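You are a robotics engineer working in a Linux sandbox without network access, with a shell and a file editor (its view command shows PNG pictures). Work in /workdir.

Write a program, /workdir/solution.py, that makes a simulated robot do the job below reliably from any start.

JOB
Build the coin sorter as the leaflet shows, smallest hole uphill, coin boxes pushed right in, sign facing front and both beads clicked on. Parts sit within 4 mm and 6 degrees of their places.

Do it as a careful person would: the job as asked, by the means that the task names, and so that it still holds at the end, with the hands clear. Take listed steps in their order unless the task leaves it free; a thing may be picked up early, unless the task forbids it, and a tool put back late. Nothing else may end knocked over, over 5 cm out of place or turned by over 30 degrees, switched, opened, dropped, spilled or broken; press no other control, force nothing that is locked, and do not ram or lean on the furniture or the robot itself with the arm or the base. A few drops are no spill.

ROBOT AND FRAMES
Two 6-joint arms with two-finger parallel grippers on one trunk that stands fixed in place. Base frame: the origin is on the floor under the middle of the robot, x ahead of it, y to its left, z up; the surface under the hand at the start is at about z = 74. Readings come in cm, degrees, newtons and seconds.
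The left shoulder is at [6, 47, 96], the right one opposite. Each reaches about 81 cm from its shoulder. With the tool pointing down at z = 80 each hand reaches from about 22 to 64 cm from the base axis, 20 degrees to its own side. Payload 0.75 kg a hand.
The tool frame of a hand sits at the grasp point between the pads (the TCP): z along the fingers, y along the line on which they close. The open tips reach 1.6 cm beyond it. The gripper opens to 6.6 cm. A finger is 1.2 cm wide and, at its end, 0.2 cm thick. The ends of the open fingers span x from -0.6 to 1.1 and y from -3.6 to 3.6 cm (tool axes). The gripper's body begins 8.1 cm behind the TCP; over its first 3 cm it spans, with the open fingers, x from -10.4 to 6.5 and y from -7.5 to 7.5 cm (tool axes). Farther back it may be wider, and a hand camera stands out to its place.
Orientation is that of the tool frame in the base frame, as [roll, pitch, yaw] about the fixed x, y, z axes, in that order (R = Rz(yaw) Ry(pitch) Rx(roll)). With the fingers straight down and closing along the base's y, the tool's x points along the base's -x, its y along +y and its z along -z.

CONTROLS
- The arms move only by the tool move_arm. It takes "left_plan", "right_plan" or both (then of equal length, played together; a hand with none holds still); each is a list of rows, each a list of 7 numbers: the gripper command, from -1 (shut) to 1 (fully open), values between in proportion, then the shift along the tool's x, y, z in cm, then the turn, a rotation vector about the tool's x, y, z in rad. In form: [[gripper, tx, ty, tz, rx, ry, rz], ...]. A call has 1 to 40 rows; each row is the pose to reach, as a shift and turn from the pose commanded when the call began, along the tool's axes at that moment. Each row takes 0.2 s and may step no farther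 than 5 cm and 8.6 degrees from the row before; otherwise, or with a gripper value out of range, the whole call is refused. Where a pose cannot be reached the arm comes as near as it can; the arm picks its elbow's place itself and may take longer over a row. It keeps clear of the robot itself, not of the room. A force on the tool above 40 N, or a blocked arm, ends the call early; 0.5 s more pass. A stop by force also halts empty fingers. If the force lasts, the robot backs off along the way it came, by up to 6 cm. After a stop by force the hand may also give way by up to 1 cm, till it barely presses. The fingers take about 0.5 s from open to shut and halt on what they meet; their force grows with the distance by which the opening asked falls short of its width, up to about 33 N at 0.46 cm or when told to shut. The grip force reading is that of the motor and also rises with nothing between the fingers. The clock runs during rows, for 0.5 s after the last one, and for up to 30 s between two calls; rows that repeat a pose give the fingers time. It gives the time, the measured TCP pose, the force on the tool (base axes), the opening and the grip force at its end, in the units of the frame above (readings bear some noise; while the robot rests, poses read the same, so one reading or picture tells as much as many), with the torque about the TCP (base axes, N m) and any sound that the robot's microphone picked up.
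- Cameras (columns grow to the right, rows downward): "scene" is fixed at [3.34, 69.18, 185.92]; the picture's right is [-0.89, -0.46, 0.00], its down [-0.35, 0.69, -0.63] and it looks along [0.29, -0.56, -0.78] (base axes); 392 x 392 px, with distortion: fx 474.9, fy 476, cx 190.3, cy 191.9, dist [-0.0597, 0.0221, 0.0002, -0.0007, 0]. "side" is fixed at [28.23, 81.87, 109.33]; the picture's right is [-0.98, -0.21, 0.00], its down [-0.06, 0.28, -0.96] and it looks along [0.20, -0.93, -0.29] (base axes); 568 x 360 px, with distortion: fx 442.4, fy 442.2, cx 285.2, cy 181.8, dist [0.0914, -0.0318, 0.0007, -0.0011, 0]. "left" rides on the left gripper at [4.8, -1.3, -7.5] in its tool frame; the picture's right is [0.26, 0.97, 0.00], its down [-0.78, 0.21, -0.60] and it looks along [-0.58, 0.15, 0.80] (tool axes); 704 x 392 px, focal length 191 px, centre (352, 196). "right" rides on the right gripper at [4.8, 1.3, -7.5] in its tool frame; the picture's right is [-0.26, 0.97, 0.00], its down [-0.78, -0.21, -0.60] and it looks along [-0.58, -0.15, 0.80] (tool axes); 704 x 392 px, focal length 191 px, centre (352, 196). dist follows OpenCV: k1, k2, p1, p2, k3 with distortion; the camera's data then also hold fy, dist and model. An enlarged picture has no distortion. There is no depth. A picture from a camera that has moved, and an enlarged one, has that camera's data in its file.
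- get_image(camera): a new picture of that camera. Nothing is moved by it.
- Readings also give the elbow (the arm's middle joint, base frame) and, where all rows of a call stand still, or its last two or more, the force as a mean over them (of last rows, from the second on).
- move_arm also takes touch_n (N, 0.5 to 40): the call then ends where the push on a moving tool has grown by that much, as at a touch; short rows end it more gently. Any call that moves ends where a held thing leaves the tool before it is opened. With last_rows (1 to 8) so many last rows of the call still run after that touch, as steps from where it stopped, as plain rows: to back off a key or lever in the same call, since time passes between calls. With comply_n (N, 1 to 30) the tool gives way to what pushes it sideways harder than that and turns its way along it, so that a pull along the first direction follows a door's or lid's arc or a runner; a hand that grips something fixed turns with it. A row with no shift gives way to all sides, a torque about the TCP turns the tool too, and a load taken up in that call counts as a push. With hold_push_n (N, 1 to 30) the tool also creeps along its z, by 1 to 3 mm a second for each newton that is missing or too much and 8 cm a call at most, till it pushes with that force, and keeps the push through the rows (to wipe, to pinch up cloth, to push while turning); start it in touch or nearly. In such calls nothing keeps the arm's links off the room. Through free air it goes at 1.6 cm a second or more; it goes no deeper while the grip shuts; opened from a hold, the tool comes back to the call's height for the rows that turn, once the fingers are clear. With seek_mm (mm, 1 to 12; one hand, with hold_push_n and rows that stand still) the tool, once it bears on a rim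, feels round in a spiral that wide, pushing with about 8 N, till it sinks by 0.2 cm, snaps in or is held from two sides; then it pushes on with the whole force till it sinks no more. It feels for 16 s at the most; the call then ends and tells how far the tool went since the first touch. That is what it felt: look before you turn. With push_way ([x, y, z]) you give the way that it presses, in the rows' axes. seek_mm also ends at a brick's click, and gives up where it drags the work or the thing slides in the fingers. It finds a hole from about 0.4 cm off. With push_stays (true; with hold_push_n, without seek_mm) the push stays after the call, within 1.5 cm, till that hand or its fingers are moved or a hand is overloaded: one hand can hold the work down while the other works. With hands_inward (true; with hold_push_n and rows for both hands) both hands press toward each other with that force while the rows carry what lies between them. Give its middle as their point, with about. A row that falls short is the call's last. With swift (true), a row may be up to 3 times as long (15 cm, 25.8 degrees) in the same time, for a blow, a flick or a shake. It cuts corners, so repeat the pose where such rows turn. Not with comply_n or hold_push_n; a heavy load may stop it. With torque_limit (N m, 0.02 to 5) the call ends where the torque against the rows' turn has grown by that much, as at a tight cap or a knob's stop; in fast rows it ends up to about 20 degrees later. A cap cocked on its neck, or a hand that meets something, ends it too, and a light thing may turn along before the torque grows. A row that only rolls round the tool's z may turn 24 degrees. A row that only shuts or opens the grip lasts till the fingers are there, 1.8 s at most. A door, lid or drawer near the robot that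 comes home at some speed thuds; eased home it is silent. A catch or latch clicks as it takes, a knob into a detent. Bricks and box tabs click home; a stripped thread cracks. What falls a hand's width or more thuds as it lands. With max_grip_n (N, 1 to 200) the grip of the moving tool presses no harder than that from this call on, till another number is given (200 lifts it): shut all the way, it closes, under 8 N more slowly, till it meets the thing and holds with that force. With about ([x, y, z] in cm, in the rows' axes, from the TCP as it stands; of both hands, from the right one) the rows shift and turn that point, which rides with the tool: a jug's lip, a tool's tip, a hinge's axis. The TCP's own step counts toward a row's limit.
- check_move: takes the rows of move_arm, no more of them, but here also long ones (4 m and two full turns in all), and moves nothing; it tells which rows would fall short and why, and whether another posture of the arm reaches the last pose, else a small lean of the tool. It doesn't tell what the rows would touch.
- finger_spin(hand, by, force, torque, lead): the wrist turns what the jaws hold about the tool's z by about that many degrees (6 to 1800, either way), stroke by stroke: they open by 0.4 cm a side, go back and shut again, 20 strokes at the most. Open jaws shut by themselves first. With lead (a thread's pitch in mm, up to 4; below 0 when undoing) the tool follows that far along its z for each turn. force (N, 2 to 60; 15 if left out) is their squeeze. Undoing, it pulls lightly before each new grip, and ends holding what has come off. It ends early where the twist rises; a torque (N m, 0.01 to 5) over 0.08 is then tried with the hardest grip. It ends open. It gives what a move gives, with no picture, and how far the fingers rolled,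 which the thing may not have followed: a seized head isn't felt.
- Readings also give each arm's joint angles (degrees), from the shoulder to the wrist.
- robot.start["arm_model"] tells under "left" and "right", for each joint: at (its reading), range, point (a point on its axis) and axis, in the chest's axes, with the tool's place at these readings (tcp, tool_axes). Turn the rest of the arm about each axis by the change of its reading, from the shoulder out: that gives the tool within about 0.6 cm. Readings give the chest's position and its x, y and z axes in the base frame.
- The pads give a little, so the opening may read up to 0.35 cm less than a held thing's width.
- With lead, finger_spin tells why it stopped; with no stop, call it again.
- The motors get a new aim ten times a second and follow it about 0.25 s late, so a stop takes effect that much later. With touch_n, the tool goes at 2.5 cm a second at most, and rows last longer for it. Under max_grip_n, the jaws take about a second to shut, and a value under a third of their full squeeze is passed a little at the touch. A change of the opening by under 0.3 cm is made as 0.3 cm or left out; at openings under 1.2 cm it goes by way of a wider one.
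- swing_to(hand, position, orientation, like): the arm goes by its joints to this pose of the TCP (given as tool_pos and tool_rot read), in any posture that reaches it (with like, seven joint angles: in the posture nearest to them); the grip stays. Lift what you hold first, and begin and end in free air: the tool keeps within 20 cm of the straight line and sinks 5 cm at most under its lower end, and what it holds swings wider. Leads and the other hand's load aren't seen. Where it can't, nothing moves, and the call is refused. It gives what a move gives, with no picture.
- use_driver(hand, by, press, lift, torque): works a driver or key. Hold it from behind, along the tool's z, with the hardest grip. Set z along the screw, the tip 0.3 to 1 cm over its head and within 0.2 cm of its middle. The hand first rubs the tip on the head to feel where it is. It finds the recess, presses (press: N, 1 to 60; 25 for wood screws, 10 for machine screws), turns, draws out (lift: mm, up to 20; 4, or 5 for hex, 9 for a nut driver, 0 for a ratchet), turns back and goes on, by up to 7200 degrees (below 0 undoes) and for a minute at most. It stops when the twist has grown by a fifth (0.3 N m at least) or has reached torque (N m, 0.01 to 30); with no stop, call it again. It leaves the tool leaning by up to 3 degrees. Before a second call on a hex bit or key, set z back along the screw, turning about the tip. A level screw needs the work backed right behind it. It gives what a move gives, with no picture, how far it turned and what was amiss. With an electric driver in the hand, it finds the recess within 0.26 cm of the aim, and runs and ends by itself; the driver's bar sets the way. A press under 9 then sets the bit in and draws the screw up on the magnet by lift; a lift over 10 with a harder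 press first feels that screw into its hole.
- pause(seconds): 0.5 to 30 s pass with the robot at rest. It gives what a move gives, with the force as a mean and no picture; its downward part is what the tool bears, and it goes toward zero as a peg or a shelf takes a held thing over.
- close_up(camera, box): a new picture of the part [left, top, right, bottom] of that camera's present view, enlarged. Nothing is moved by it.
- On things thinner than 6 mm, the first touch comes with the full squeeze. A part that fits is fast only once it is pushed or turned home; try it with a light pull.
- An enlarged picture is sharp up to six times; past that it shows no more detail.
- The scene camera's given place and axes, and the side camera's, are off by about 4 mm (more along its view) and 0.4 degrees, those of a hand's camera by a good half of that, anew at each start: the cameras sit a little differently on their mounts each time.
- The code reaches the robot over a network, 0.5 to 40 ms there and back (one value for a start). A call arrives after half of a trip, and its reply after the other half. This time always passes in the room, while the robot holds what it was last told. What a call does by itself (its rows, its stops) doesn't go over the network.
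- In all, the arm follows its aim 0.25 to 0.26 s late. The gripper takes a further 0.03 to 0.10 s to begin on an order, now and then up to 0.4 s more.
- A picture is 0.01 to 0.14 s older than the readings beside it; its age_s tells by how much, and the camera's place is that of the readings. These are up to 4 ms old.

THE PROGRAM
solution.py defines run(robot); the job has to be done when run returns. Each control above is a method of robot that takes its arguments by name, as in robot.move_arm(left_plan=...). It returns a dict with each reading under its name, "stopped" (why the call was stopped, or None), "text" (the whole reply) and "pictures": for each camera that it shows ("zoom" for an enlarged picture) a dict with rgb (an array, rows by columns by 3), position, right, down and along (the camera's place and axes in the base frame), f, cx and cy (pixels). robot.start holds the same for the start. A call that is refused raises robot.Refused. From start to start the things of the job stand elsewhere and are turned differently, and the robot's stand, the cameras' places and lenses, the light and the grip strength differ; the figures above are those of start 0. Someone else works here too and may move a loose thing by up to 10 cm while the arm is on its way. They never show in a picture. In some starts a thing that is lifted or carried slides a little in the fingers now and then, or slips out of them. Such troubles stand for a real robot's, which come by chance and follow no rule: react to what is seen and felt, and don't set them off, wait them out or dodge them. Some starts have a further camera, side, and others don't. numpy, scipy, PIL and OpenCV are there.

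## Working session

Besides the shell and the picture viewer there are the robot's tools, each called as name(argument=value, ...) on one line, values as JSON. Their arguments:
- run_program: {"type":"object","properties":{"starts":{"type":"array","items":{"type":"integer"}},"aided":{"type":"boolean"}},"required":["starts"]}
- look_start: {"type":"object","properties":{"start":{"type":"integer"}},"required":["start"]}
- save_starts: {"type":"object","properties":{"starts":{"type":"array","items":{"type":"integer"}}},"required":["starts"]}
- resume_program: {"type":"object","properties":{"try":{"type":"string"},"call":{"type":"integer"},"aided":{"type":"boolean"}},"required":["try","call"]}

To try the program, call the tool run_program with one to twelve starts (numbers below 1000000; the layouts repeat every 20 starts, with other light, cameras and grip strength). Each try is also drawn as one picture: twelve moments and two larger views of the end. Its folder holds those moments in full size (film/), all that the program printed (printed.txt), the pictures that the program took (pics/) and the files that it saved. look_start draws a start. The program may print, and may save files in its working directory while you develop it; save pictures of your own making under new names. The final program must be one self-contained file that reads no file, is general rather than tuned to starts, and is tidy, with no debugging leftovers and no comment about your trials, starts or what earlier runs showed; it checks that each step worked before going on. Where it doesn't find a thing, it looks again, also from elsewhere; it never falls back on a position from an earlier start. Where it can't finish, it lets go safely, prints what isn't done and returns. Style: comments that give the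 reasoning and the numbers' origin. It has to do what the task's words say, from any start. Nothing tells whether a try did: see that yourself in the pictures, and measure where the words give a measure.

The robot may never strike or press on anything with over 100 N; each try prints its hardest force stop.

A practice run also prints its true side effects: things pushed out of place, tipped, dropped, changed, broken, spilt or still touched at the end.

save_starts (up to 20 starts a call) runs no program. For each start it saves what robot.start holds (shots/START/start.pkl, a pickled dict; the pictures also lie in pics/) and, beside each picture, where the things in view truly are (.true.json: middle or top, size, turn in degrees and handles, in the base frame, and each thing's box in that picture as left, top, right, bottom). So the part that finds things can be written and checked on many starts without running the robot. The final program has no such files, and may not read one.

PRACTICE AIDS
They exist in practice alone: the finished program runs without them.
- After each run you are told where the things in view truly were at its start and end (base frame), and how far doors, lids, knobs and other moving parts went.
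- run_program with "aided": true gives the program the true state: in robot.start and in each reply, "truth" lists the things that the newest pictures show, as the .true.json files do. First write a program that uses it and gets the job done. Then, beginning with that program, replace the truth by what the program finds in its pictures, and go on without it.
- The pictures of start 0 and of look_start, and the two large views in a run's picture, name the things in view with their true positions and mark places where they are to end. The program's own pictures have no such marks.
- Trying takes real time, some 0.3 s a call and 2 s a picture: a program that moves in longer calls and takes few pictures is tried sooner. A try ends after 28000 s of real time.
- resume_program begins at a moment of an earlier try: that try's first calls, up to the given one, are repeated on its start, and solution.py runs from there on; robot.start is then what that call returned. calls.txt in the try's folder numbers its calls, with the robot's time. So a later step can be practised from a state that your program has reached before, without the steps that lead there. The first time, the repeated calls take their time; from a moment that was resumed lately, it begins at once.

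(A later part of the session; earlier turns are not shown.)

View /workdir/pics/scenes.png

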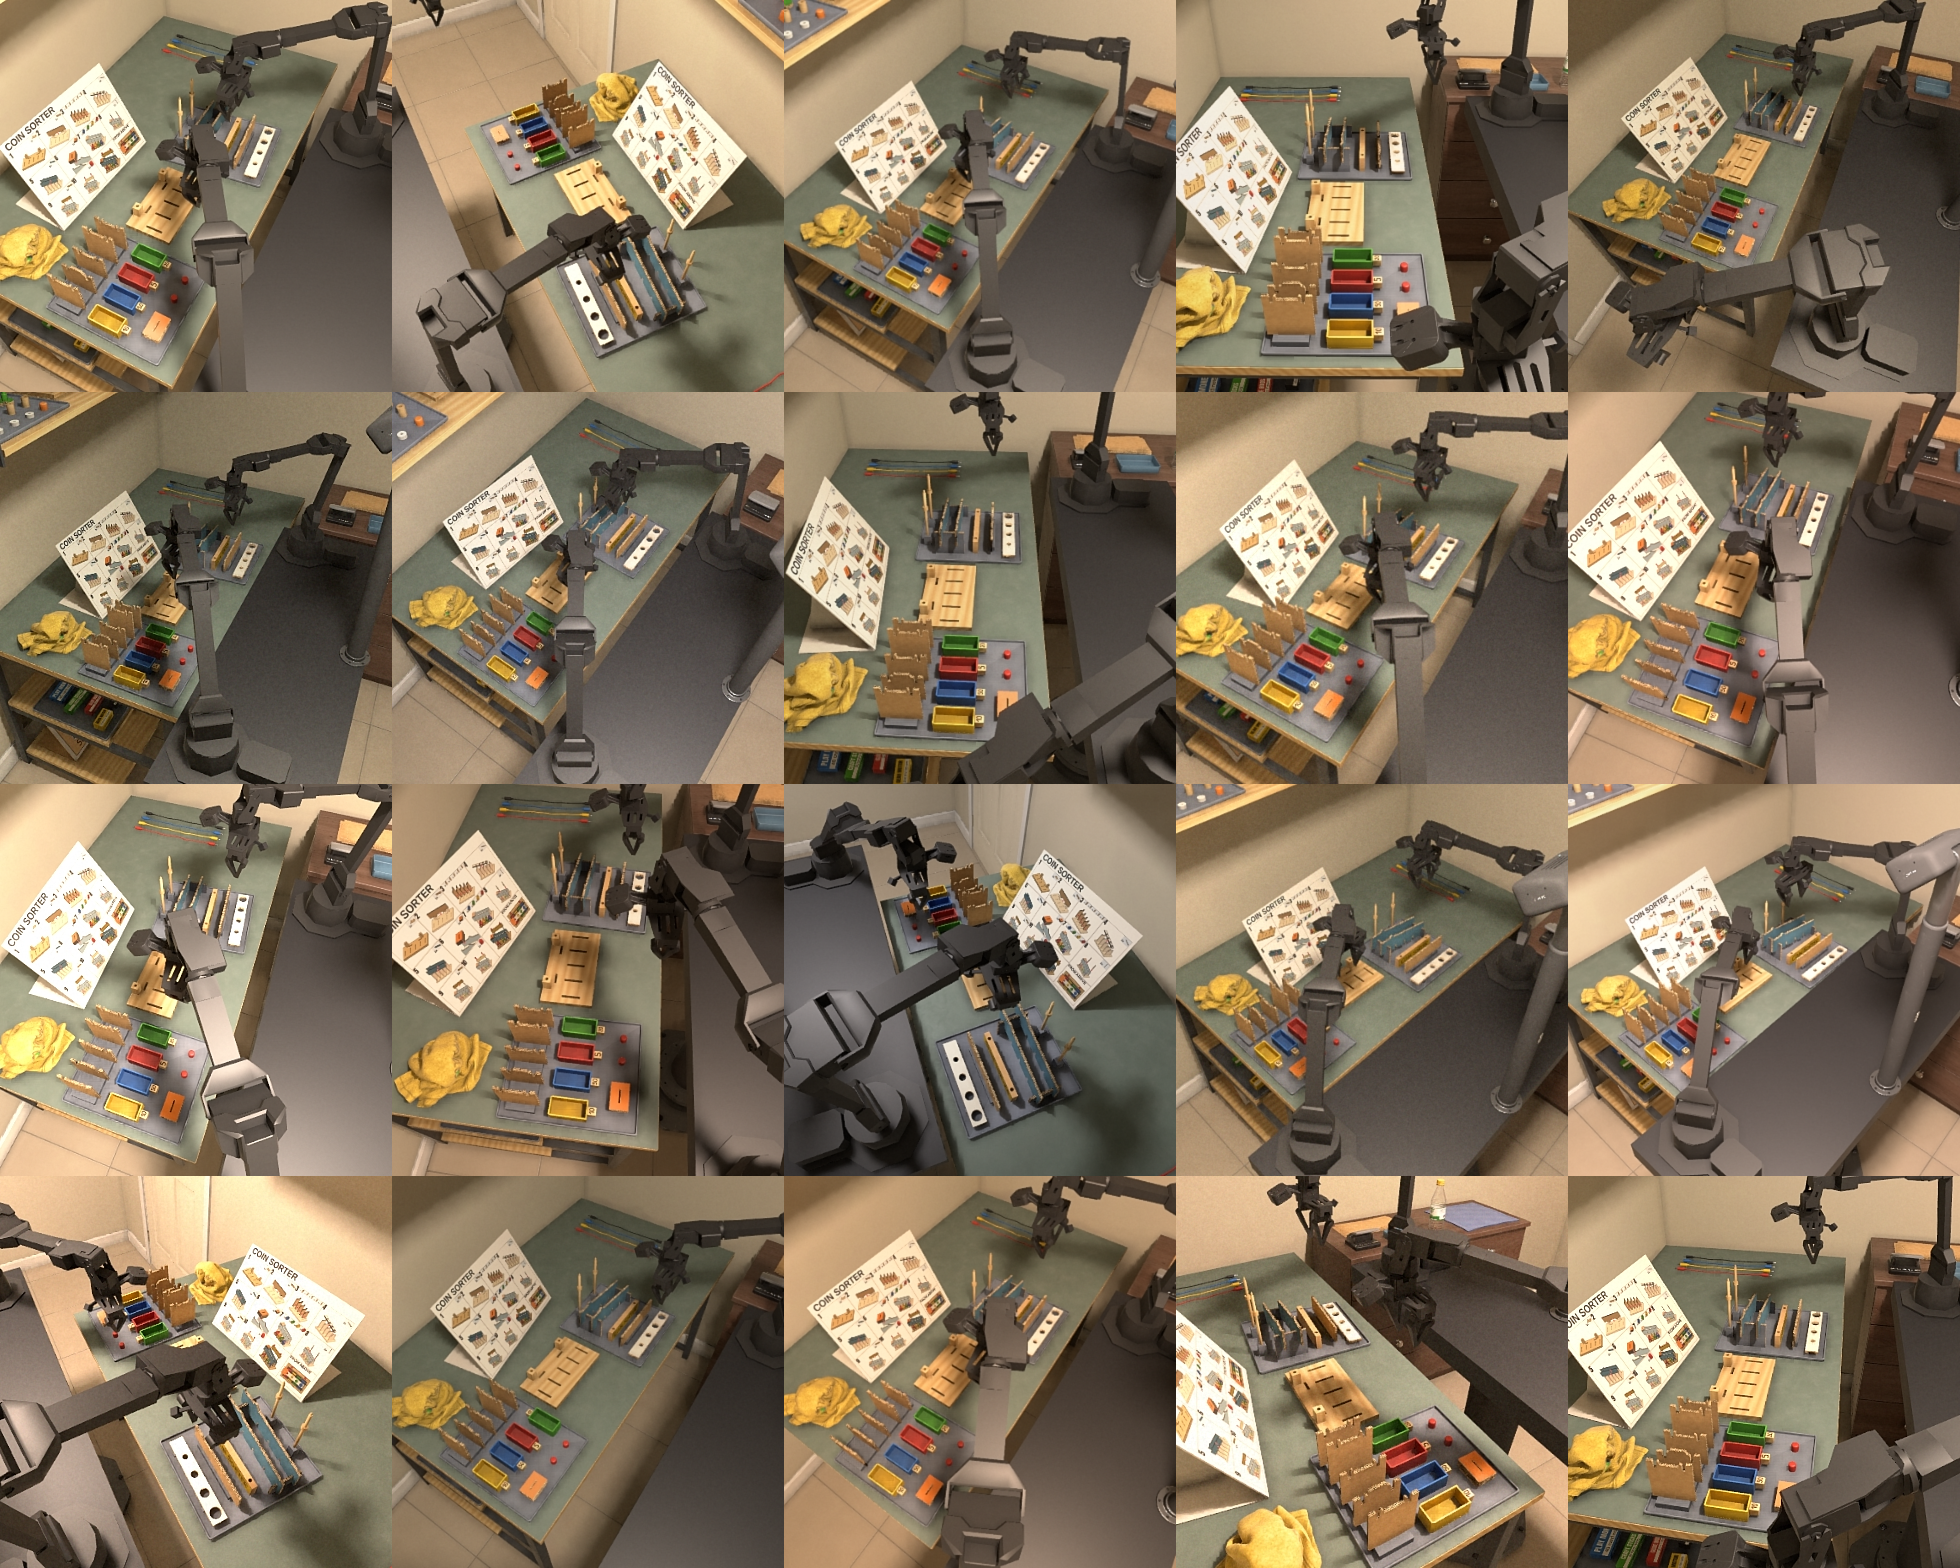

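```bash
cd /workdir; cat > tr2.py <<'E'
import json,glob,pickle,sys
names=set()
for i in range(20):
    th={}
    for f in glob.glob(f'shots/{i}/pics/*.true.json'):
        for t in json.load(open(f))['things']:
            th[(t['name'],tuple(t['centre']))]=t; names.add(t['name'])
    T=[th[k] for k in sorted(th)]
    g=lambda n:[t for t in T if t['name']==n]
    print(i,'ribs',[(t['centre'][:2],t['size'][2]) for t in g('upright rib')][0],[t['size'][2] for t in g('upright rib')],g('upright rib')[0]['yaw'],'blk',[(t['centre'],t['yaw']) for t in g('coin slot block')],'ramp',[(t['centre'],t['yaw']) for t in g('holed ramp')],'post',[t['centre'][:2] for t in g('sign post')], [(t['name'],t['centre'],t['size'],t['yaw']) for t in T if t['name'] not in ('upright rib','coin slot block','holed ramp','sign post','coin box','side rail','stop wall')])
print(names)
E
python3 tr2.py
cat > solution.py <<'E'
import numpy as np
from PIL import Image
def run(robot):
    print(robot.start.keys())
    print(robot.start.get('truth'))
    r=robot.close_up(camera='scene',box=[0,60,160,230])
    print(r['text'], r.keys())
    r=robot.close_up(camera='side',box=[20,70,240,260])
    r=robot.close_up(camera='side',box=[30,80,130,170])
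    r=robot.close_up(camera='right',box=[380,200,600,392])
    r=robot.close_up(camera='left',box=[150,240,380,392])
    print({k:v for k,v in r['pictures']['zoom'].items() if k!='rgb'}, r['pictures']['zoom']['rgb'].shape)
    r=robot.get_image(camera='left')
    print(r['text'])
    r=robot.move_arm(left_plan=[[1,0,0,-2,0,0,0]])
    print(r['text'], r.keys(), r['pictures'].keys())
    print(r.get('truth'))
    print([m for m in dir(robot) if not m.startswith('_')])
E
```

```text
0 ribs ([56.0, 13.7], 11.0) [11.0, 12.8, 10.1, 10.0, 11.9] -90.0 blk [([33.2, 29.7, 75.6], 0.0)] ramp [([32.9, -38.2, 75.6], -85.0)] post [[58.3, -30.8], [59.3, -40.8]] []
1 ribs ([66.0, 13.7], 11.0) [11.0, 12.8, 10.1, 10.0, 11.9] -90.0 blk [([43.2, 29.7, 75.6], 0.0)] ramp [([42.1, -36.4, 75.6], -93.0)] post [[67.8, -42.8], [68.4, -32.8]] []
2 ribs ([56.0, 13.7], 11.0) [11.0, 12.8, 10.1, 10.0, 11.9] -90.0 blk [([33.2, 29.7, 75.6], 0.0)] ramp [([32.5, -35.7, 75.6], -90.0)] post [[58.5, -40.7], [58.5, -30.7]] []
3 ribs ([66.0, 13.7], 11.0) [11.0, 12.8, 10.1, 10.0, 11.9] -90.0 blk [([43.2, 29.7, 75.6], 0.0)] ramp [([42.5, -35.7, 75.6], -90.0)] post [[68.5, -40.7], [68.5, -30.7]] []
4 ribs ([61.0, 13.7], 11.0) [11.0, 12.8, 10.1, 10.0, 11.9] -90.0 blk [([38.2, 29.7, 75.6], 0.0)] ramp [([37.5, -35.7, 75.6], -90.0)] post [[63.5, -40.7], [63.5, -30.7]] []
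5 ribs ([51.0, 8.7], 11.0) [11.0, 12.8, 10.1, 10.0, 11.9] -90.0 blk [([28.2, 24.7, 75.6], 0.0)] ramp [([27.7, -43.0, 75.6], -87.0)] post [[53.4, -36.6], [53.9, -46.6]] []
6 ribs ([56.0, 13.7], 11.0) [11.0, 12.8, 10.1, 10.0, 11.9] -90.0 blk [([33.2, 29.7, 75.6], 0.0)] ramp [([32.5, -35.7, 75.6], -90.0)] post [[58.5, -40.7], [58.5, -30.7]] []
7 ribs ([56.0, 13.7], 11.0) [11.0, 12.8, 10.1, 10.0, 11.9] -90.0 blk [([33.2, 29.7, 75.6], 0.0)] ramp [([32.5, -35.7, 75.6], -90.0)] post [[58.5, -40.7], [58.5, -30.7]] []
8 ribs ([61.0, 8.7], 11.0) [11.0, 12.8, 10.1, 10.0, 11.9] -90.0 blk [([38.2, 24.7, 75.6], 0.0)] ramp [([37.5, -40.7, 75.6], -90.0)] post [[63.5, -45.7], [63.5, -35.7]] []
9 ribs ([50.5, 23.9], 11.9) [11.9, 10.0, 10.1, 12.8, 11.0] -88.0 blk [([27.8, 19.1, 75.6], 2.0)] ramp [([27.5, -45.7, 75.6], -90.0)] post [[53.5, -50.7], [53.5, -40.7]] []
10 ribs ([56.0, 8.7], 11.0) [11.0, 12.8, 10.1, 10.0, 11.9] -90.0 blk [([33.2, 24.7, 75.6], 0.0)] ramp [([32.9, -42.0, 75.6], -84.0)] post [[58.3, -34.5], [59.3, -44.4]] []
11 ribs ([56.0, 13.7], 11.0) [11.0, 12.8, 10.1, 10.0, 11.9] -90.0 blk [([33.2, 29.7, 75.6], 0.0)] ramp [([32.0, -35.1, 75.6], -93.0)] post [[57.7, -41.4], [58.2, -31.4]] []
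12 ribs ([51.0, 8.7], 11.0) [11.0, 12.8, 10.1, 10.0, 11.9] -90.0 blk [([28.2, 24.7, 75.6], 0.0)] ramp [([27.2, -43.0, 75.6], -88.0)] post [[53.0, -37.3], [53.3, -47.3]] []
13 ribs ([56.0, 13.7], 11.0) [11.0, 12.8, 10.1, 10.0, 11.9] -90.0 blk [([33.2, 29.7, 75.6], 0.0)] ramp [([32.5, -35.7, 75.6], -90.0)] post [[58.5, -40.7], [58.5, -30.7]] []
14 ribs ([51.0, 13.7], 11.0) [11.0, 12.8, 10.1, 10.0, 11.9] -90.0 blk [([28.2, 29.7, 75.6], 0.0)] ramp [([27.0, -37.1, 75.6], -91.0)] post [[52.9, -42.5], [53.1, -32.6]] []
15 ribs ([61.0, 8.7], 11.0) [11.0, 12.8, 10.1, 10.0, 11.9] -90.0 blk [([38.2, 24.7, 75.6], 0.0)] ramp [([37.0, -41.9, 75.6], -92.0)] post [[62.7, -48.0], [63.2, -38.0]] []
16 ribs ([66.0, 13.7], 11.0) [11.0, 12.8, 10.1, 10.0, 11.9] -90.0 blk [([43.2, 29.7, 75.6], 0.0)] ramp [([42.5, -35.7, 75.6], -90.0)] post [[68.5, -40.7], [68.5, -30.7]] []
17 ribs ([54.8, 34.0], 11.9) [11.9, 10.0, 10.1, 12.8, 11.0] -88.0 blk [([32.2, 29.1, 75.6], 2.0)] ramp [([32.5, -35.7, 75.6], -90.0)] post [[58.5, -40.7], [58.5, -30.7]] []
18 ribs ([56.0, 8.7], 11.0) [11.0, 12.8, 10.1, 10.0, 11.9] -90.0 blk [([33.2, 24.7, 75.6], 0.0)] ramp [([32.3, -39.7, 75.6], -94.0)] post [[57.9, -46.6], [58.6, -36.6]] []
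19 ribs ([66.0, 13.7], 11.0) [11.0, 12.8, 10.1, 10.0, 11.9] -90.0 blk [([43.2, 29.7, 75.6], 0.0)] ramp [([42.5, -35.7, 75.6], -90.0)] post [[68.5, -40.7], [68.5, -30.7]] []
{'coin slot block', 'side rail', 'stop wall', 'holed ramp', 'upright rib', 'coin box', 'sign post'}
```

run_program(starts=[0], aided=true)

```text
start 0: the program ran to its end; ended at 1 s after 7 calls; force stops 0; side effects: none; picture: runs/003_start0/film.png
truly, at the start (base frame, cm): stop wall middle [38.4, -37.7, 77.7], turned -85.0 degrees; upright rib middle [56.0, 18.7, 81.0], turned -90.0 degrees; upright rib middle [56.0, 33.7, 80.5], turned -90.0 degrees; upright rib middle [56.0, 13.7, 80.1], turned -90.0 degrees; upright rib middle [56.0, 23.7, 79.6], turned -90.0 degrees; upright rib middle [56.0, 28.7, 79.6], turned -90.0 degrees; holed ramp middle [32.9, -38.2, 75.6], turned -85.0 degrees; side rail middle [53.7, -36.2, 80.0], turned -85.0 degrees; side rail middle [48.9, -36.7, 80.0], turned -85.0 degrees; coin slot block middle [33.2, 29.7, 75.6], turned 0.0 degrees; coin box middle [43.7, 20.3, 76.1], turned -90.0 degrees; coin box middle [43.7, 33.9, 76.1], turned -90.0 degrees; coin box middle [43.7, 13.5, 76.1], turned -90.0 degrees; coin box middle [43.7, 27.1, 76.1], turned -90.0 degrees; sign post middle [58.3, -30.8, 84.1], turned -85.0 degrees; sign post middle [59.3, -40.8, 84.1], turned -85.0 degrees
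truly, at the end (base frame, cm): stop wall middle [38.4, -37.7, 77.7], turned -85.0 degrees; upright rib middle [56.0, 18.7, 81.0], turned -90.0 degrees; upright rib middle [56.0, 33.7, 80.5], turned -90.0 degrees; upright rib middle [56.0, 13.7, 80.1], turned -90.0 degrees; upright rib middle [56.0, 23.7, 79.6], turned -90.0 degrees; upright rib middle [56.0, 28.7, 79.6], turned -90.0 degrees; holed ramp middle [32.9, -38.2, 75.6], turned -85.0 degrees; side rail middle [53.7, -36.2, 80.0], turned -85.0 degrees; side rail middle [48.9, -36.7, 80.0], turned -85.0 degrees; coin slot block middle [33.2, 29.7, 75.6], turned 0.0 degrees; coin box middle [43.7, 20.3, 76.1], turned -90.0 degrees; coin box middle [43.7, 33.9, 76.1], turned -90.0 degrees; coin box middle [43.7, 13.5, 76.1], turned -90.0 degrees; coin box middle [43.7, 27.1, 76.1], turned -90.0 degrees; sign post middle [58.3, -30.8, 84.1], turned -85.0 degrees; sign post middle [59.3, -40.8, 84.1], turned -85.0 degrees
ft_grip_width', 'left_finger_force', 'left_joint angles', 'left_elbow', 'right_tool_pos', 'right_tool_rot', 'right_wrist_force', 'right_wrist_torque', 'right_grip_width', 'right_finger_force', 'right_joint angles', 'right_elbow', "left joints allow a turn about the tool's z of", 'chest position', 'chest axes', 'truth', 'pictures']) dict_keys([])
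[{'name': 'stop wall', 'centre': [38.4, -37.7, 77.7], 'size': [21.4, 0.6, 6.3], 'yaw': -85.0, 'tilt': 0, 'foot_top_z': [74.6, 80.9]}, {'name': 'upright rib', 'centre': [56.0, 18.7, 81.0], 'size': [0.6, 9.2, 12.8], 'yaw': -90.0, 'tilt': 0, 'foot_top_z': [74.6, 87.4]}, {'name': 'upright rib', 'centre': [56.0, 33.7, 80.5], 'size': [0.6, 9.2, 11.9], 'yaw': -90.0, 'tilt': 0, 'foot_top_z': [74.6, 86.5]}, {'name': 'upright rib', 'centre': [56.0, 13.7, 80.1], 'size': [0.6, 9.2, 11.0], 'yaw': -90.0, 'tilt': 0, 'foot_top_z': [74.6, 85.6]}, {'name': 'upright rib', 'centre': [56.0, 23.7, 79.6], 'size': [0.6, 9.2, 10.1], 'yaw': -90.0, 'tilt': 0, 'foot_top_z': [74.6, 84.7]}, {'name': 'upright rib', 'centre': [56.0, 28.7, 79.6], 'size': [0.6, 9.2, 10.0], 'yaw': -90.0, 'tilt': 0, 'foot_top_z': [74.6, 84.6]}, {'name': 'holed ramp', 'centre': [32.9, -38.2, 75.6], 'size': [23.6, 3.8, 0.9], 'yaw': -85.0, 'tilt': 0, 'foot_top_z': [75.2, 76.1]}, {'name': 'side rail', 'centre': [53.7, -36.2, 80.0], 'size': [25.3, 0.6, 10.3], 'yaw': -85.0, 'tilt': 0, 'foot_top_z': [74.9, 85.2]}, {'name': 'side rail', 'centre': [48.9, -36.7, 80.0], 'size': [25.3, 0.6, 10.3], 'yaw': -85.0, 'tilt': 0, 'foot_top_z': [74.9, 85.2]}, {'name': 'coin slot block', 'centre': [33.2, 29.7, 75.6], 'size': [4.4, 6.4, 2.4], 'yaw': 0.0, 'tilt': 0, 'foot_top_z': [74.4, 76.8]}, {'name': 'coin box', 'centre': [43.7, 20.3, 76.1], 'size': [4.3, 10.8, 3.4], 'yaw': -90.0, 'tilt': 0, 'foot_top_z': [74.4, 77.8]}, {'name': 'coin box', 'centre': [43.7, 33.9, 76.1], 'size': [4.3, 10.8, 3.4], 'yaw': -90.0, 'tilt': 0, 'foot_top_z': [74.4, 77.8]}, {'name': 'coin box', 'centre': [43.7, 13.5, 76.1], 'size': [4.3, 10.8, 3.4], 'yaw': -90.0, 'tilt': 0, 'foot_top_z': [74.4, 77.8]}, {'name': 'coin box', 'centre': [43.7, 27.1, 76.1], 'size': [4.3, 10.8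, 3.4], 'yaw': -90.0, 'tilt': 0, 'foot_top_z': [74.4, 77.8]}, {'name': 'sign post', 'centre': [58.3, -30.8, 84.1], 'size': [1.6, 1.6, 19.5], 'yaw': -85.0, 'tilt': 0, 'foot_top_z': [74.4, 93.9]}, {'name': 'sign post', 'centre': [59.3, -40.8, 84.1], 'size': [1.6, 1.6, 19.5], 'yaw': -85.0, 'tilt': 0, 'foot_top_z': [74.4, 93.9]}]
['Refused', 'start']
```

```bash
cd /workdir; ls -R runs/003_start0; cut -c1-900 runs/003_start0/printed.txt; cat runs/003_start0/calls.txt; python3 -c "
from PIL import Image
import glob
for f in sorted(glob.glob('runs/003_start0/pics/*.png')): print(f,Image.open(f).size)"
```

```text
runs/003_start0:
calls.txt
film
film.png
pics
printed.txt
solution.py

runs/003_start0/film:
00_0s.png
01_0s.png
02_0s.png
03_0s.png
04_0s.png
05_0s.png
06_1s.png
07_1s.png
08_1s.png
09_1s.png
10_1s.png
11_1s.png

runs/003_start0/pics:
000_left.json
000_left.png
000_right.json
000_right.png
000_scene.json
000_scene.png
000_side.json
000_side.png
001_zoom.json
001_zoom.png
002_zoom.json
002_zoom.png
003_zoom.json
003_zoom.png
004_zoom.json
004_zoom.png
005_zoom.json
005_zoom.png
006_left.json
006_left.png
dict_keys(['stopped', 'text', 'clock', 'left_tool_pos', 'left_tool_rot', 'left_wrist_force', 'left_wrist_torque', 'left_grip_width', 'left_finger_force', 'left_joint angles', 'left_elbow', 'right_tool_pos', 'right_tool_rot', 'right_wrist_force', 'right_wrist_torque', 'right_grip_width', 'right_finger_force', 'right_joint angles', 'right_elbow', 'chest position', 'chest axes', 'truth', 'pictures', 'arm_model'])
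[{'name': 'stop wall', 'centre': [38.4, -37.7, 77.7], 'size': [21.4, 0.6, 6.3], 'yaw': -85.0, 'tilt': 0, 'foot_top_z': [74.6, 80.9]}, {'name': 'upright rib', 'centre': [56.0, 18.7, 81.0], 'size': [0.6, 9.2, 12.8], 'yaw': -90.0, 'tilt': 0, 'foot_top_z': [74.6, 87.4]}, {'name': 'upright rib', 'centre': [56.0, 33.7, 80.5], 'size': [0.6, 9.2, 11.9], 'yaw': -90.0, 'tilt': 0, 'foot_top_z': [74.6, 86.5]}, {'name': 'upright rib', 'centre': [56.0, 13.7, 80.1], 'size': [0.6, 9.2, 11.0], 'yaw': -90.0, 'tilt': 0, 'foot_top_z': [74.6, 85.6]}, {'name': 'upright rib', 'centre': [56.0, 23.7, 79.6], 'size': [0.6, 9.2, 10.1], 'yaw': -90.0, 'tilt': 0, 'foot_top_z': [74.6, 84.7]}, {'name': 'upright rib', 'centre': [56.0, 28.7, 79.6], 'size': [0.6, 9.2, 10.0], 'yaw': -90.0, 'tilt': 0, 'foot_top_z': [74.6, 84.6]}, {'name': 'holed ramp', 'centre': [32.9, -38.2, 75.6], 'size': [23.6, 3.8, 0.9], 'yaw': -85.0, 't
2.28 times; it has an f, cx and cy of its own dict_keys(['stopped', 'text', '2.28 times; it has an f, cx and cy of its own', 'truth', 'pictures'])
{'position': array([ 30.71,  -0.13, 102.98]), 'right': array([-0.2556,  0.9667,  0.0146]), 'down': array([0.7804, 0.1973, 0.5933]), 'along': array([ 0.5706,  0.1631, -0.8048]), 'f': 492.2, 'cx': 576.4, 'cy': -113.5, 'age_s': 0.029} (392, 704, 3)
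taken
clock: 0.8
left_tool_pos: [35.33, 1.35, 97.54]
left_tool_rot: [179.4, -0.5, 179.9]
left_wrist_force: [-8.7, 15.1, -6.2]
left_wrist_torque: [-0.2, -0.22, 0.0]
left_grip_width: 6.61
left_finger_force: 0.1
left_joint angles: [57.3, 42.7, 0.0, 40.6, 0.1, 97.5, 57.2]
left_elbow: [19.39, 26.2, 114.02]
right_tool_pos: [40.33, -28.87, 98.1]
right_tool_rot: [-179.7, -0.5, -179.9]
right_wrist_force: [0.9, -0.3, -1.5]
right_wrist_torque: [0.06, -0.15, -0.01]
right_grip_width: 6.61
right_finger_force: 0.0
right_joint angles: [27.9, 7.5, 0.0, 95.8, 0.0, 77.3, 27.7]
right_elbow: [14.72, -42.41, 125.01]
left joints allow a turn about the tool's z of: [230.0, -110.0]
chest position: [0.01, -0.0, 95.99]
chest axes: [[1.0, 0.0, 0.0], [0.0, 1.0, 0.0], [0.0, 0.0, 1.0]] dict_keys(['stopped', 'text', 'clock', 'left_tool_pos', 'left_tool_rot', 'left_wrist_force', 'left_wrist_torque', 'left_grip_width', 'left_finger_force', 'left_joint angles', 'left_elbow', 'right_tool_pos', 'right_tool_rot', 'right_wrist_force', 'right_wrist_torque', 'right_grip_width', 'right_finger_force', 'right_joint angles', 'right_elbow', "left joints allow a turn about the tool's z of", 'chest position', 'chest axes', 'truth', 'pictures']) dict_keys([])
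[{'name': 'stop wall', 'centre': [38.4, -37.7, 77.7], 'size': [21.4, 0.6, 6.3], 'yaw': -85.0, 'tilt': 0, 'foot_top_z': [74.6, 80.9]}, {'name': 'upright rib', 'centre': [56.0, 18.7, 81.0], 'size': [0.6, 9.2, 12.8], 'yaw': -90.0, 'tilt': 0, 'foot_top_z': [74.6, 87.4]}, {'name': 'upright rib', 'centre': [56.0, 33.7, 80.5], 'size': [0.6, 9.2, 11.9], 'yaw': -90.0, 'tilt': 0, 'foot_top_z': [74.6, 86.5]}, {'name': 'upright rib', 'centre': [56.0, 13.7, 80.1], 'size': [0.6, 9.2, 11.0], 'yaw': -90.0, 'tilt': 0, 'foot_top_z': [74.6, 85.6]}, {'name': 'upright rib', 'centre': [56.0, 23.7, 79.6], 'size': [0.6, 9.2, 10.1], 'yaw': -90.0, 'tilt': 0, 'foot_top_z': [74.6, 84.7]}, {'name': 'upright rib', 'centre': [56.0, 28.7, 79.6], 'size': [0.6, 9.2, 10.0], 'yaw': -90.0, 'tilt': 0, 'foot_top_z': [74.6, 84.6]}, {'name': 'holed ramp', 'centre': [32.9, -38.2, 75.6], 'size': [23.6, 3.8, 0.9], 'yaw': -85.0, 't
['Refused', 'start']
1 0.0 s close_up
2 0.0 s close_up
3 0.1 s close_up
4 0.1 s close_up
5 0.1 s close_up
6 0.1 s get_image
7 0.8 s move_arm
runs/003_start0/pics/000_left.png (704, 392)
runs/003_start0/pics/000_right.png (704, 392)
runs/003_start0/pics/000_scene.png (392, 392)
runs/003_start0/pics/000_side.png (568, 360)
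runs/003_start0/pics/001_zoom.png (392, 392)
runs/003_start0/pics/002_zoom.png (568, 357)
runs/003_start0/pics/003_zoom.png (568, 357)
runs/003_start0/pics/004_zoom.png (704, 392)
runs/003_start0/pics/005_zoom.png (704, 392)
runs/003_start0/pics/006_left.png (704, 392)
```

View /workdir/runs/003_start0/film.png

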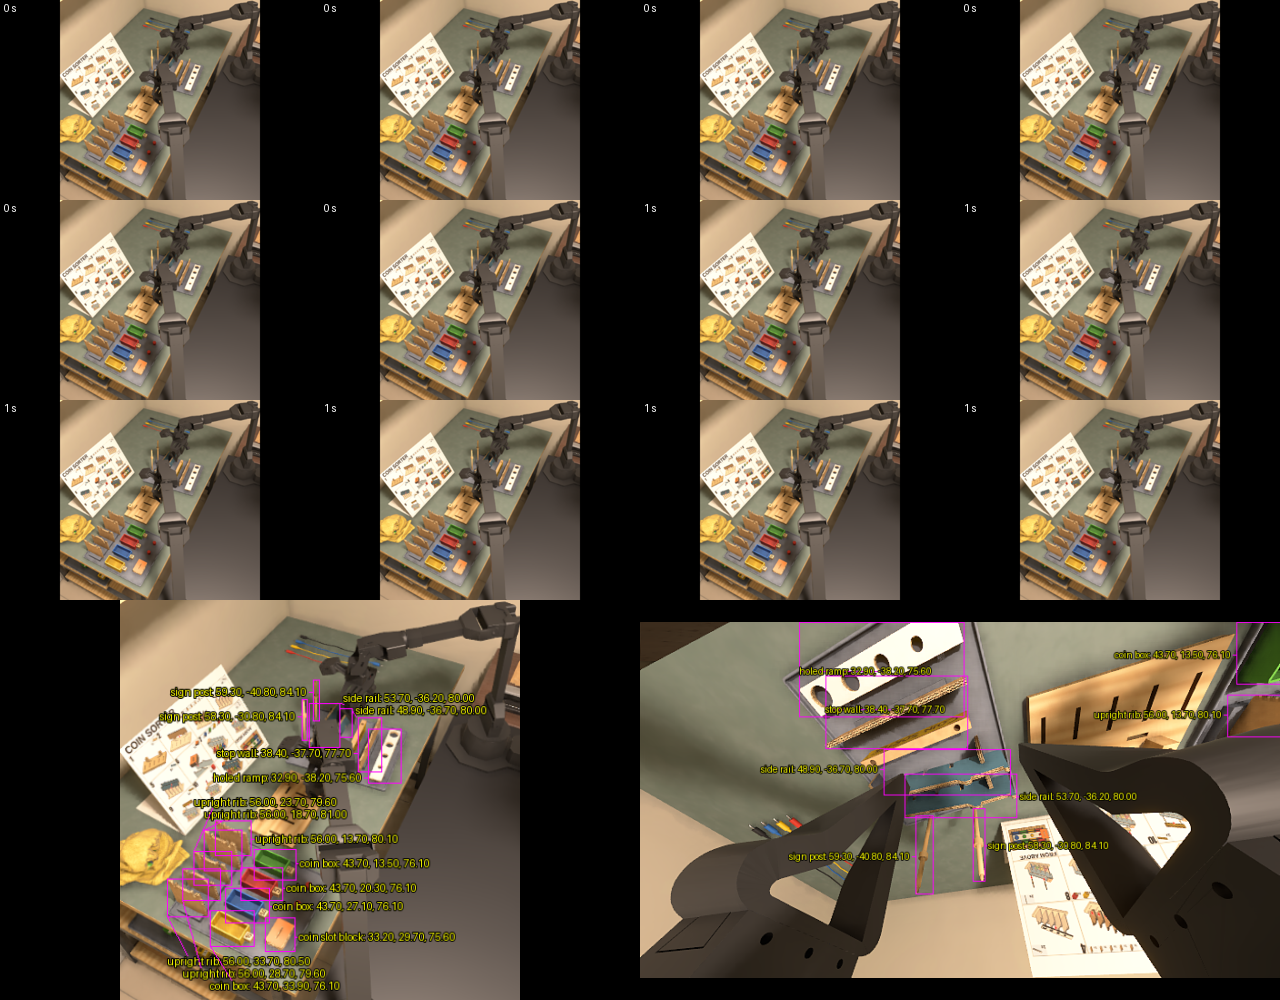

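```bash
mkdir -p /workdir/dev; cd /workdir; cat > dev/lib0.py <<'E'
import numpy as np, pickle, cv2
from scipy.spatial.transform import Rotation as Rot
def rpy(r): return Rot.from_euler('xyz',r,degrees=True).as_matrix()
DOWN=rpy([180,0,180])
def Rz(a): return Rot.from_euler('z',a,degrees=True).as_matrix()
def Ry(a): return Rot.from_euler('y',a,degrees=True).as_matrix()
def Rx(a): return Rot.from_euler('x',a,degrees=True).as_matrix()
class Arm:
    def __init__(s,robot,h):
        s.robot=robot; s.h=h; s.r=robot.start; s.g=1
        s.p,s.R=s.pose()
    def pose(s): return np.array(s.r[s.h+'_tool_pos']),rpy(s.r[s.h+'_tool_rot'])
    def go(s,p,R=None,g=None,step=3.0,hold=1,**kw):
        R=s.R if R is None else R; p=np.array(p,float)
        if g is not None: s.g=g
        d=s.R.T@(p-s.p); w=Rot.from_matrix(s.R.T@R).as_rotvec()
        n=int(max(1,np.ceil(np.linalg.norm(d)/step),np.ceil(np.degrees(np.linalg.norm(w))/7)))
        rows=[[s.g,*(d*k/n),*(w*k/n)] for k in range(1,n+1)]
        rows+=[rows[-1]]*hold
        s.r=s.robot.move_arm(**{s.h+'_plan':[[float(v) for v in r] for r in rows]},**kw)
        s.p,s.R=p,R
        pm,Rm=s.pose()
        print(s.h,'cmd',p.round(2),'err',(pm-p).round(2),np.degrees(Rot.from_matrix(Rm@R.T).as_rotvec()).round(2),'F',s.r[s.h+'_wrist_force'],'q',s.r[s.h+'_joint angles'],s.r['stopped'])
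        return s.r
E
cat dev/lib0.py > solution.py; cat >> solution.py <<'E'
def run(robot):
    L=Arm(robot,'left'); R=Arm(robot,'right')
    L.go([35,1,102],DOWN)
    L.go([48,-2,102],Ry(-35)@DOWN)
    robot.get_image(camera='left')
    L.go([52,-2,104],Ry(-50)@DOWN)
    robot.get_image(camera='left')
    L.go([35,20,105],DOWN)
    robot.close_up(camera='side',box=[30,80,130,170])
    R.go([40,-20,104],DOWN)
    R.go([45,-5,104],Ry(-10)@DOWN)
    robot.get_image(camera='right')
    robot.close_up(camera='right',box=[250,100,450,300])
E
```

```text
(no output)
```

run_program(starts=[0])

```text
start 0: the program ran to its end; ended at 10 s after 11 calls; force stops 0; side effects: none; picture: runs/004_start0/film.png
truly, at the start (base frame, cm): stop wall middle [38.4, -37.7, 77.7], turned -85.0 degrees; upright rib middle [56.0, 18.7, 81.0], turned -90.0 degrees; upright rib middle [56.0, 33.7, 80.5], turned -90.0 degrees; upright rib middle [56.0, 13.7, 80.1], turned -90.0 degrees; upright rib middle [56.0, 23.7, 79.6], turned -90.0 degrees; upright rib middle [56.0, 28.7, 79.6], turned -90.0 degrees; holed ramp middle [32.9, -38.2, 75.6], turned -85.0 degrees; side rail middle [53.7, -36.2, 80.0], turned -85.0 degrees; side rail middle [48.9, -36.7, 80.0], turned -85.0 degrees; coin slot block middle [33.2, 29.7, 75.6], turned 0.0 degrees; coin box middle [43.7, 20.3, 76.1], turned -90.0 degrees; coin box middle [43.7, 33.9, 76.1], turned -90.0 degrees; coin box middle [43.7, 13.5, 76.1], turned -90.0 degrees; coin box middle [43.7, 27.1, 76.1], turned -90.0 degrees; sign post middle [58.3, -30.8, 84.1], turned -85.0 degrees; sign post middle [59.3, -40.8, 84.1], turned -85.0 degrees
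truly, at the end (base frame, cm): stop wall middle [38.4, -37.7, 77.7], turned -85.0 degrees; upright rib middle [56.0, 18.7, 81.0], turned -90.0 degrees; upright rib middle [56.0, 33.7, 80.5], turned -90.0 degrees; upright rib middle [56.0, 13.7, 80.1], turned -90.0 degrees; upright rib middle [56.0, 23.7, 79.6], turned -90.0 degrees; upright rib middle [56.0, 28.7, 79.6], turned -90.0 degrees; holed ramp middle [32.9, -38.2, 75.6], turned -85.0 degrees; side rail middle [53.7, -36.2, 80.0], turned -85.0 degrees; side rail middle [48.9, -36.7, 80.0], turned -85.0 degrees; coin slot block middle [33.2, 29.7, 75.6], turned 0.0 degrees; coin box middle [43.7, 20.3, 76.1], turned -90.0 degrees; coin box middle [43.7, 33.9, 76.1], turned -90.0 degrees; coin box middle [43.7, 13.5, 76.1], turned -90.0 degrees; coin box middle [43.7, 27.1, 76.1], turned -90.0 degrees; sign post middle [58.3, -30.8, 84.1], turned -85.0 degrees; sign post middle [59.3, -40.8, 84.1], turned -85.0 degrees
left cmd [ 35.   1. 102.] err [-0.02  0.14  0.57] [-0.4 -0.4 -0. ] F [-10.3, 17.2, -7.2] q [57.8, 46.4, 0.0, 23.9, -0.1, 109.3, 57.7] None
left cmd [ 48.  -2. 102.] err [-11.08   2.72   0.55] [-0.55 29.5   0.12] F [-4.0, 7.1, -1.3] q [57.8, 51.3, 0.0, 14.4, -4.6, 110.9, 56.2] None
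left cmd [ 52.  -2. 104.] err [-10.56   2.56  -3.71] [ 1.14 30.89  0.2 ] F [14.9, -23.5, 6.5] q [58.3, 46.1, 0.0, 31.0, -16.7, 93.3, 55.6] None
left cmd [ 35.  20. 105.] err [-7.61  2.5   5.58] [-0.2  29.8   0.05] F [8.5, -7.9, 3.6] q [37.9, 7.6, 0.0, 76.7, 20.5, 118.3, 44.1] None
right cmd [ 40. -20. 104.] err [-0.07 -0.11  0.23] [-0.  -0.2 -0.1] F [-8.4, -7.7, -5.5] q [38.4, 14.4, 0.0, 74.4, -0.1, 91.0, 38.5] None
right cmd [ 45.  -5. 104.] err [-0.34 -1.54  0.33] [ 0.2   0.4  -0.07] F [-3.0, -5.2, -0.1] q [48.8, 48.9, 0.0, 15.8, -7.5, 108.7, 46.1] None
```

```bash
cd /workdir; ls runs/004_start0/pics; python3 -c "
from PIL import Image
import glob
fs=sorted(glob.glob('runs/004_start0/pics/*.png'))[4:]
W=Image.new('RGB',(704*2,392*3))
for i,f in enumerate(fs):
    im=Image.open(f)
    if 'left' in f or 'right' in f or i==4: im=im.rotate(180)
    W.paste(im,(704*(i%2),392*(i//2)))
W.save('pics/a.png')"
```

```text
000_left.json
000_left.png
000_right.json
000_right.png
000_scene.json
000_scene.png
000_side.json
000_side.png
003_left.json
003_left.png
005_left.json
005_left.png
008_zoom.json
008_zoom.png
011_right.json
011_right.png
012_zoom.json
012_zoom.png
```

View /workdir/pics/a.png

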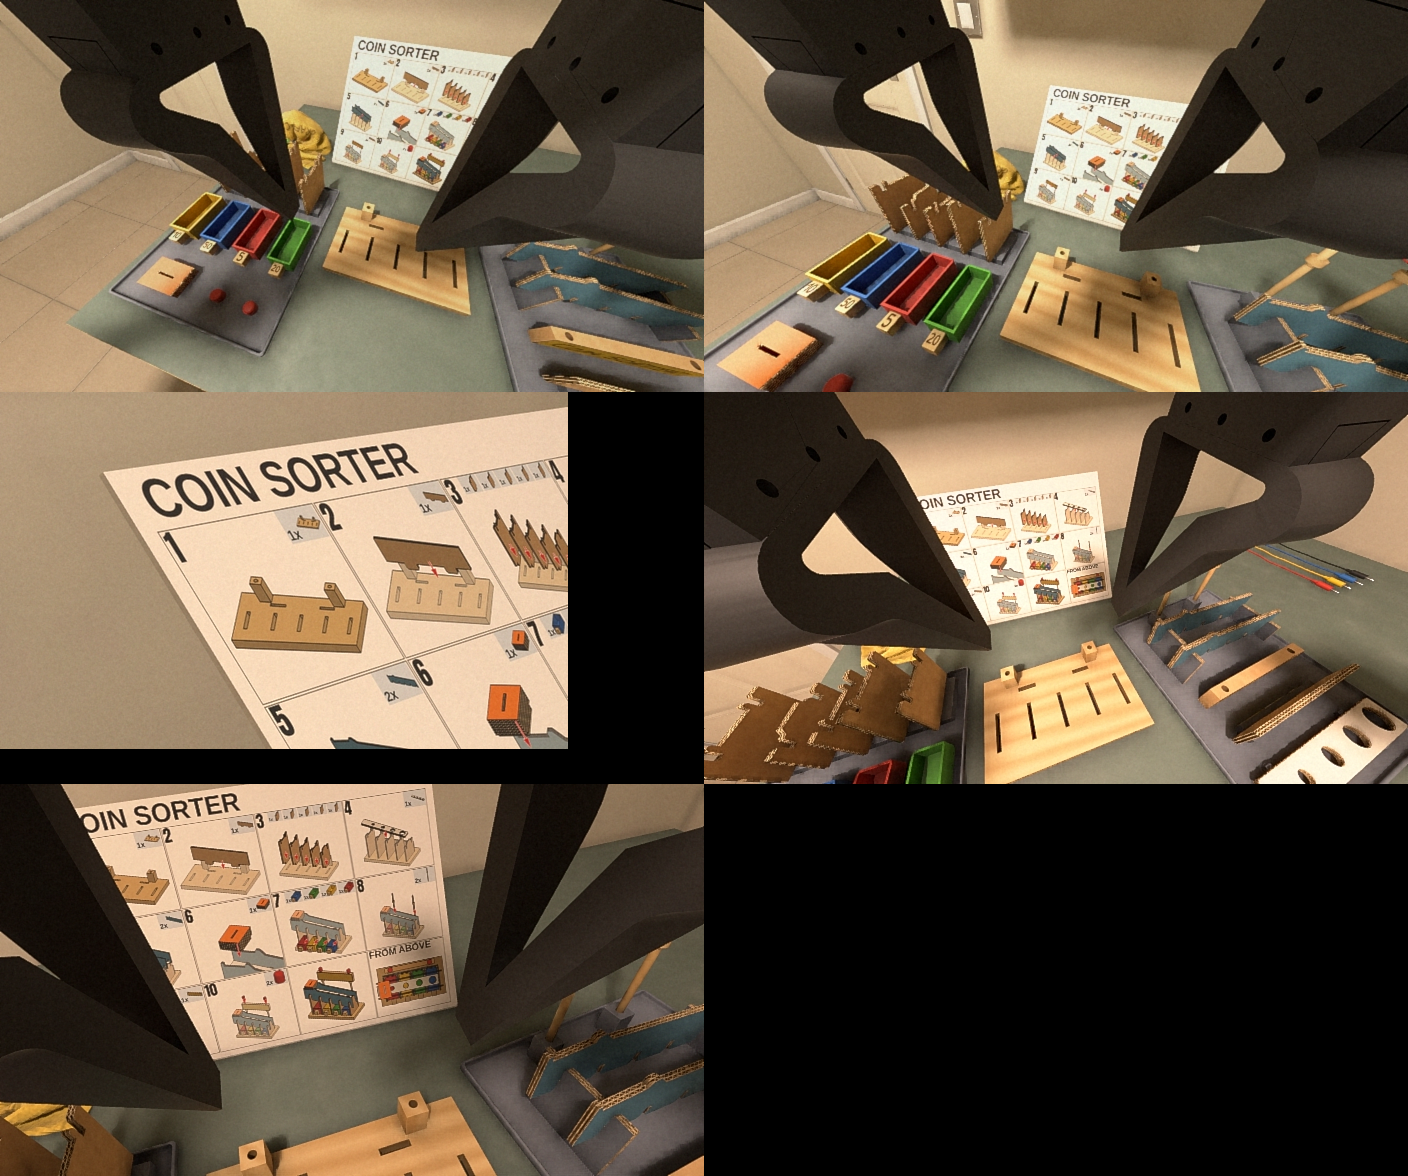

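```bash
cd /workdir; cat > dev/lib0.py <<'E'
import numpy as np, pickle, cv2
from scipy.spatial.transform import Rotation as Rot
np.set_printoptions(precision=2,suppress=True,linewidth=160)
def rpy(r): return Rot.from_euler('xyz',r,degrees=True).as_matrix()
DOWN=rpy([180,0,180])
def Rz(a): return Rot.from_euler('z',a,degrees=True).as_matrix()
def Ry(a): return Rot.from_euler('y',a,degrees=True).as_matrix()
def Rx(a): return Rot.from_euler('x',a,degrees=True).as_matrix()
def lean(a,yaw=0,side=0): return Rz(yaw)@Rx(side)@Ry(-a)@DOWN
SH={'left':np.array([6,47,96.]),'right':np.array([6,-47,96.])}
def reach(h,p,R): return np.linalg.norm(np.array(p)-20*R[:,2]-SH[h])
class Arm:
    def __init__(s,robot,h):
        s.robot=robot; s.h=h; s.r=robot.start; s.g=1
        s.p,s.R=s.pose()
    def pose(s): return np.array(s.r[s.h+'_tool_pos']),rpy(s.r[s.h+'_tool_rot'])
    def go(s,p,R=None,g=None,step=3.0,hold=1,**kw):
        R=s.R if R is None else R; p=np.array(p,float)
        if g is not None: s.g=g
        d=s.R.T@(p-s.p); w=Rot.from_matrix(s.R.T@R).as_rotvec()
        n=int(max(1,np.ceil(np.linalg.norm(d)/step),np.ceil(np.degrees(np.linalg.norm(w))/7)))
        rows=[[s.g,*(d*k/n),*(w*k/n)] for k in range(1,n+1)]
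        rows+=[rows[-1]]*hold
        s.r=s.robot.move_arm(**{s.h+'_plan':[[float(v) for v in r] for r in rows]},**kw)
        s.p,s.R=p,R
        pm,Rm=s.pose()
        print(s.h,'cmd',p,'reach %.1f'%reach(s.h,p,R),'err',(pm-p),np.degrees(Rot.from_matrix(Rm@R.T).as_rotvec()),'F',s.r[s.h+'_wrist_force'],'q',s.r[s.h+'_joint angles'],'w',s.r[s.h+'_grip_width'],s.r['stopped'])
        extra=[l for l in s.r['text'].split('\n') if not l.startswith(('left','right','clock','chest'))]
        if extra: print('   ',extra)
        if s.r['stopped'] or np.linalg.norm(pm-p)>2.5: s.p,s.R=pm,Rm
        return s.r
def proj(pic,P):
    d=np.array(P,float)-pic['position']; z=d@pic['along']
    return np.stack([pic['cx']+pic['f']*(d@pic['right'])/z,pic['cy']+pic['f']*(d@pic['down'])/z],-1)
E
cat dev/lib0.py > solution.py; cat >> solution.py <<'E'
def run(robot):
    L=Arm(robot,'left'); R=Arm(robot,'right')
    L.go([30,25,103],DOWN)
    R.go([40,-20,104],DOWN)
    R.go([57,-8,100],lean(38))
    robot.get_image(camera='right')
    for y in (150,215,280):
      for x in (250,350,450):
        robot.close_up(camera='right',box=[x-20,y-10,x+120,y+70])
E
```

```text
(no output)
```

run_program(starts=[0])

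```text
start 0: the program ran to its end; ended at 6 s after 13 calls; force stops 0; side effects: none; picture: runs/005_start0/film.png
truly, at the start (base frame, cm): stop wall middle [38.4, -37.7, 77.7], turned -85.0 degrees; upright rib middle [56.0, 18.7, 81.0], turned -90.0 degrees; upright rib middle [56.0, 33.7, 80.5], turned -90.0 degrees; upright rib middle [56.0, 13.7, 80.1], turned -90.0 degrees; upright rib middle [56.0, 23.7, 79.6], turned -90.0 degrees; upright rib middle [56.0, 28.7, 79.6], turned -90.0 degrees; holed ramp middle [32.9, -38.2, 75.6], turned -85.0 degrees; side rail middle [53.7, -36.2, 80.0], turned -85.0 degrees; side rail middle [48.9, -36.7, 80.0], turned -85.0 degrees; coin slot block middle [33.2, 29.7, 75.6], turned 0.0 degrees; coin box middle [43.7, 20.3, 76.1], turned -90.0 degrees; coin box middle [43.7, 33.9, 76.1], turned -90.0 degrees; coin box middle [43.7, 13.5, 76.1], turned -90.0 degrees; coin box middle [43.7, 27.1, 76.1], turned -90.0 degrees; sign post middle [58.3, -30.8, 84.1], turned -85.0 degrees; sign post middle [59.3, -40.8, 84.1], turned -85.0 degrees
truly, at the end (base frame, cm): stop wall middle [38.4, -37.7, 77.7], turned -85.0 degrees; upright rib middle [56.0, 18.7, 81.0], turned -90.0 degrees; upright rib middle [56.0, 33.7, 80.5], turned -90.0 degrees; upright rib middle [56.0, 13.7, 80.1], turned -90.0 degrees; upright rib middle [56.0, 23.7, 79.6], turned -90.0 degrees; upright rib middle [56.0, 28.7, 79.6], turned -90.0 degrees; holed ramp middle [32.9, -38.2, 75.6], turned -85.0 degrees; side rail middle [53.7, -36.2, 80.0], turned -85.0 degrees; side rail middle [48.9, -36.7, 80.0], turned -85.0 degrees; coin slot block middle [33.2, 29.7, 75.6], turned 0.0 degrees; coin box middle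 [43.7, 20.3, 76.1], turned -90.0 degrees; coin box middle [43.7, 33.9, 76.1], turned -90.0 degrees; coin box middle [43.7, 13.5, 76.1], turned -90.0 degrees; coin box middle [43.7, 27.1, 76.1], turned -90.0 degrees; sign post middle [58.3, -30.8, 84.1], turned -85.0 degrees; sign post middle [59.3, -40.8, 84.1], turned -85.0 degrees
left cmd [ 30.  25. 103.] reach 42.3 err [ 0.04 -0.35 -0.28] [-0.   0.3  0.1] F [7.3, -8.0, 1.6] q [42.8, -5.4, 0.0, 102.6, 0.2, 83.0, 42.8] w 6.61 None
right cmd [ 40. -20. 104.] reach 51.7 err [ 0.   -0.03  0.23] [-0.  -0.2  0. ] F [-9.1, -8.2, -6.4] q [38.5, 14.7, 0.0, 74.0, -0.1, 91.2, 38.4] w 6.61 None
right cmd [ 57.  -8. 100.] reach 58.4 err [ 0.   -0.21 -0.01] [-0.32  0.4  -0.35] F [-13.7, -13.3, -3.3] q [45.1, 43.9, 0.0, 41.6, -28.0, 68.8, 49.6] w 6.61 None
```

```bash
cd /workdir; cat > dev/mont.py <<'E'
import sys,glob
from PIL import Image,ImageDraw
# usage: mont.py run cols first last [out]
run=sorted(glob.glob('runs/'+sys.argv[1]+'*'))[-1]; cols=int(sys.argv[2])
fs=[f for f in sorted(glob.glob(run+'/pics/*.png')) if not f.split('/')[-1].startswith('000')]
sel=sys.argv[3] if len(sys.argv)>3 else ':'
if ':' in sel:
    a,b=sel.split(':'); fs=fs[int(a) if a else None:int(b) if b else None]
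else: fs=[fs[int(i)] for i in sel.split(',')]
W=Image.new('RGB',(704*cols,392*((len(fs)+cols-1)//cols)))
for i,f in enumerate(fs):
    im=Image.open(f)
    if im.size[0]==704: im=im.rotate(180)
    ImageDraw.Draw(im).text((4,4),f.split('/')[-1],fill=(255,255,0))
    W.paste(im,(704*(i%cols),392*(i//cols)))
W.save('pics/a.png'); print(run,len(fs))
E
cat runs/005*/printed.txt; python3 dev/mont.py 005 2 0:1
```

```text
left cmd [ 30.  25. 103.] reach 42.3 err [ 0.04 -0.35 -0.28] [-0.   0.3  0.1] F [7.3, -8.0, 1.6] q [42.8, -5.4, 0.0, 102.6, 0.2, 83.0, 42.8] w 6.61 None
right cmd [ 40. -20. 104.] reach 51.7 err [ 0.   -0.03  0.23] [-0.  -0.2  0. ] F [-9.1, -8.2, -6.4] q [38.5, 14.7, 0.0, 74.0, -0.1, 91.2, 38.4] w 6.61 None
right cmd [ 57.  -8. 100.] reach 58.4 err [ 0.   -0.21 -0.01] [-0.32  0.4  -0.35] F [-13.7, -13.3, -3.3] q [45.1, 43.9, 0.0, 41.6, -28.0, 68.8, 49.6] w 6.61 None
runs/005_start0 1
```

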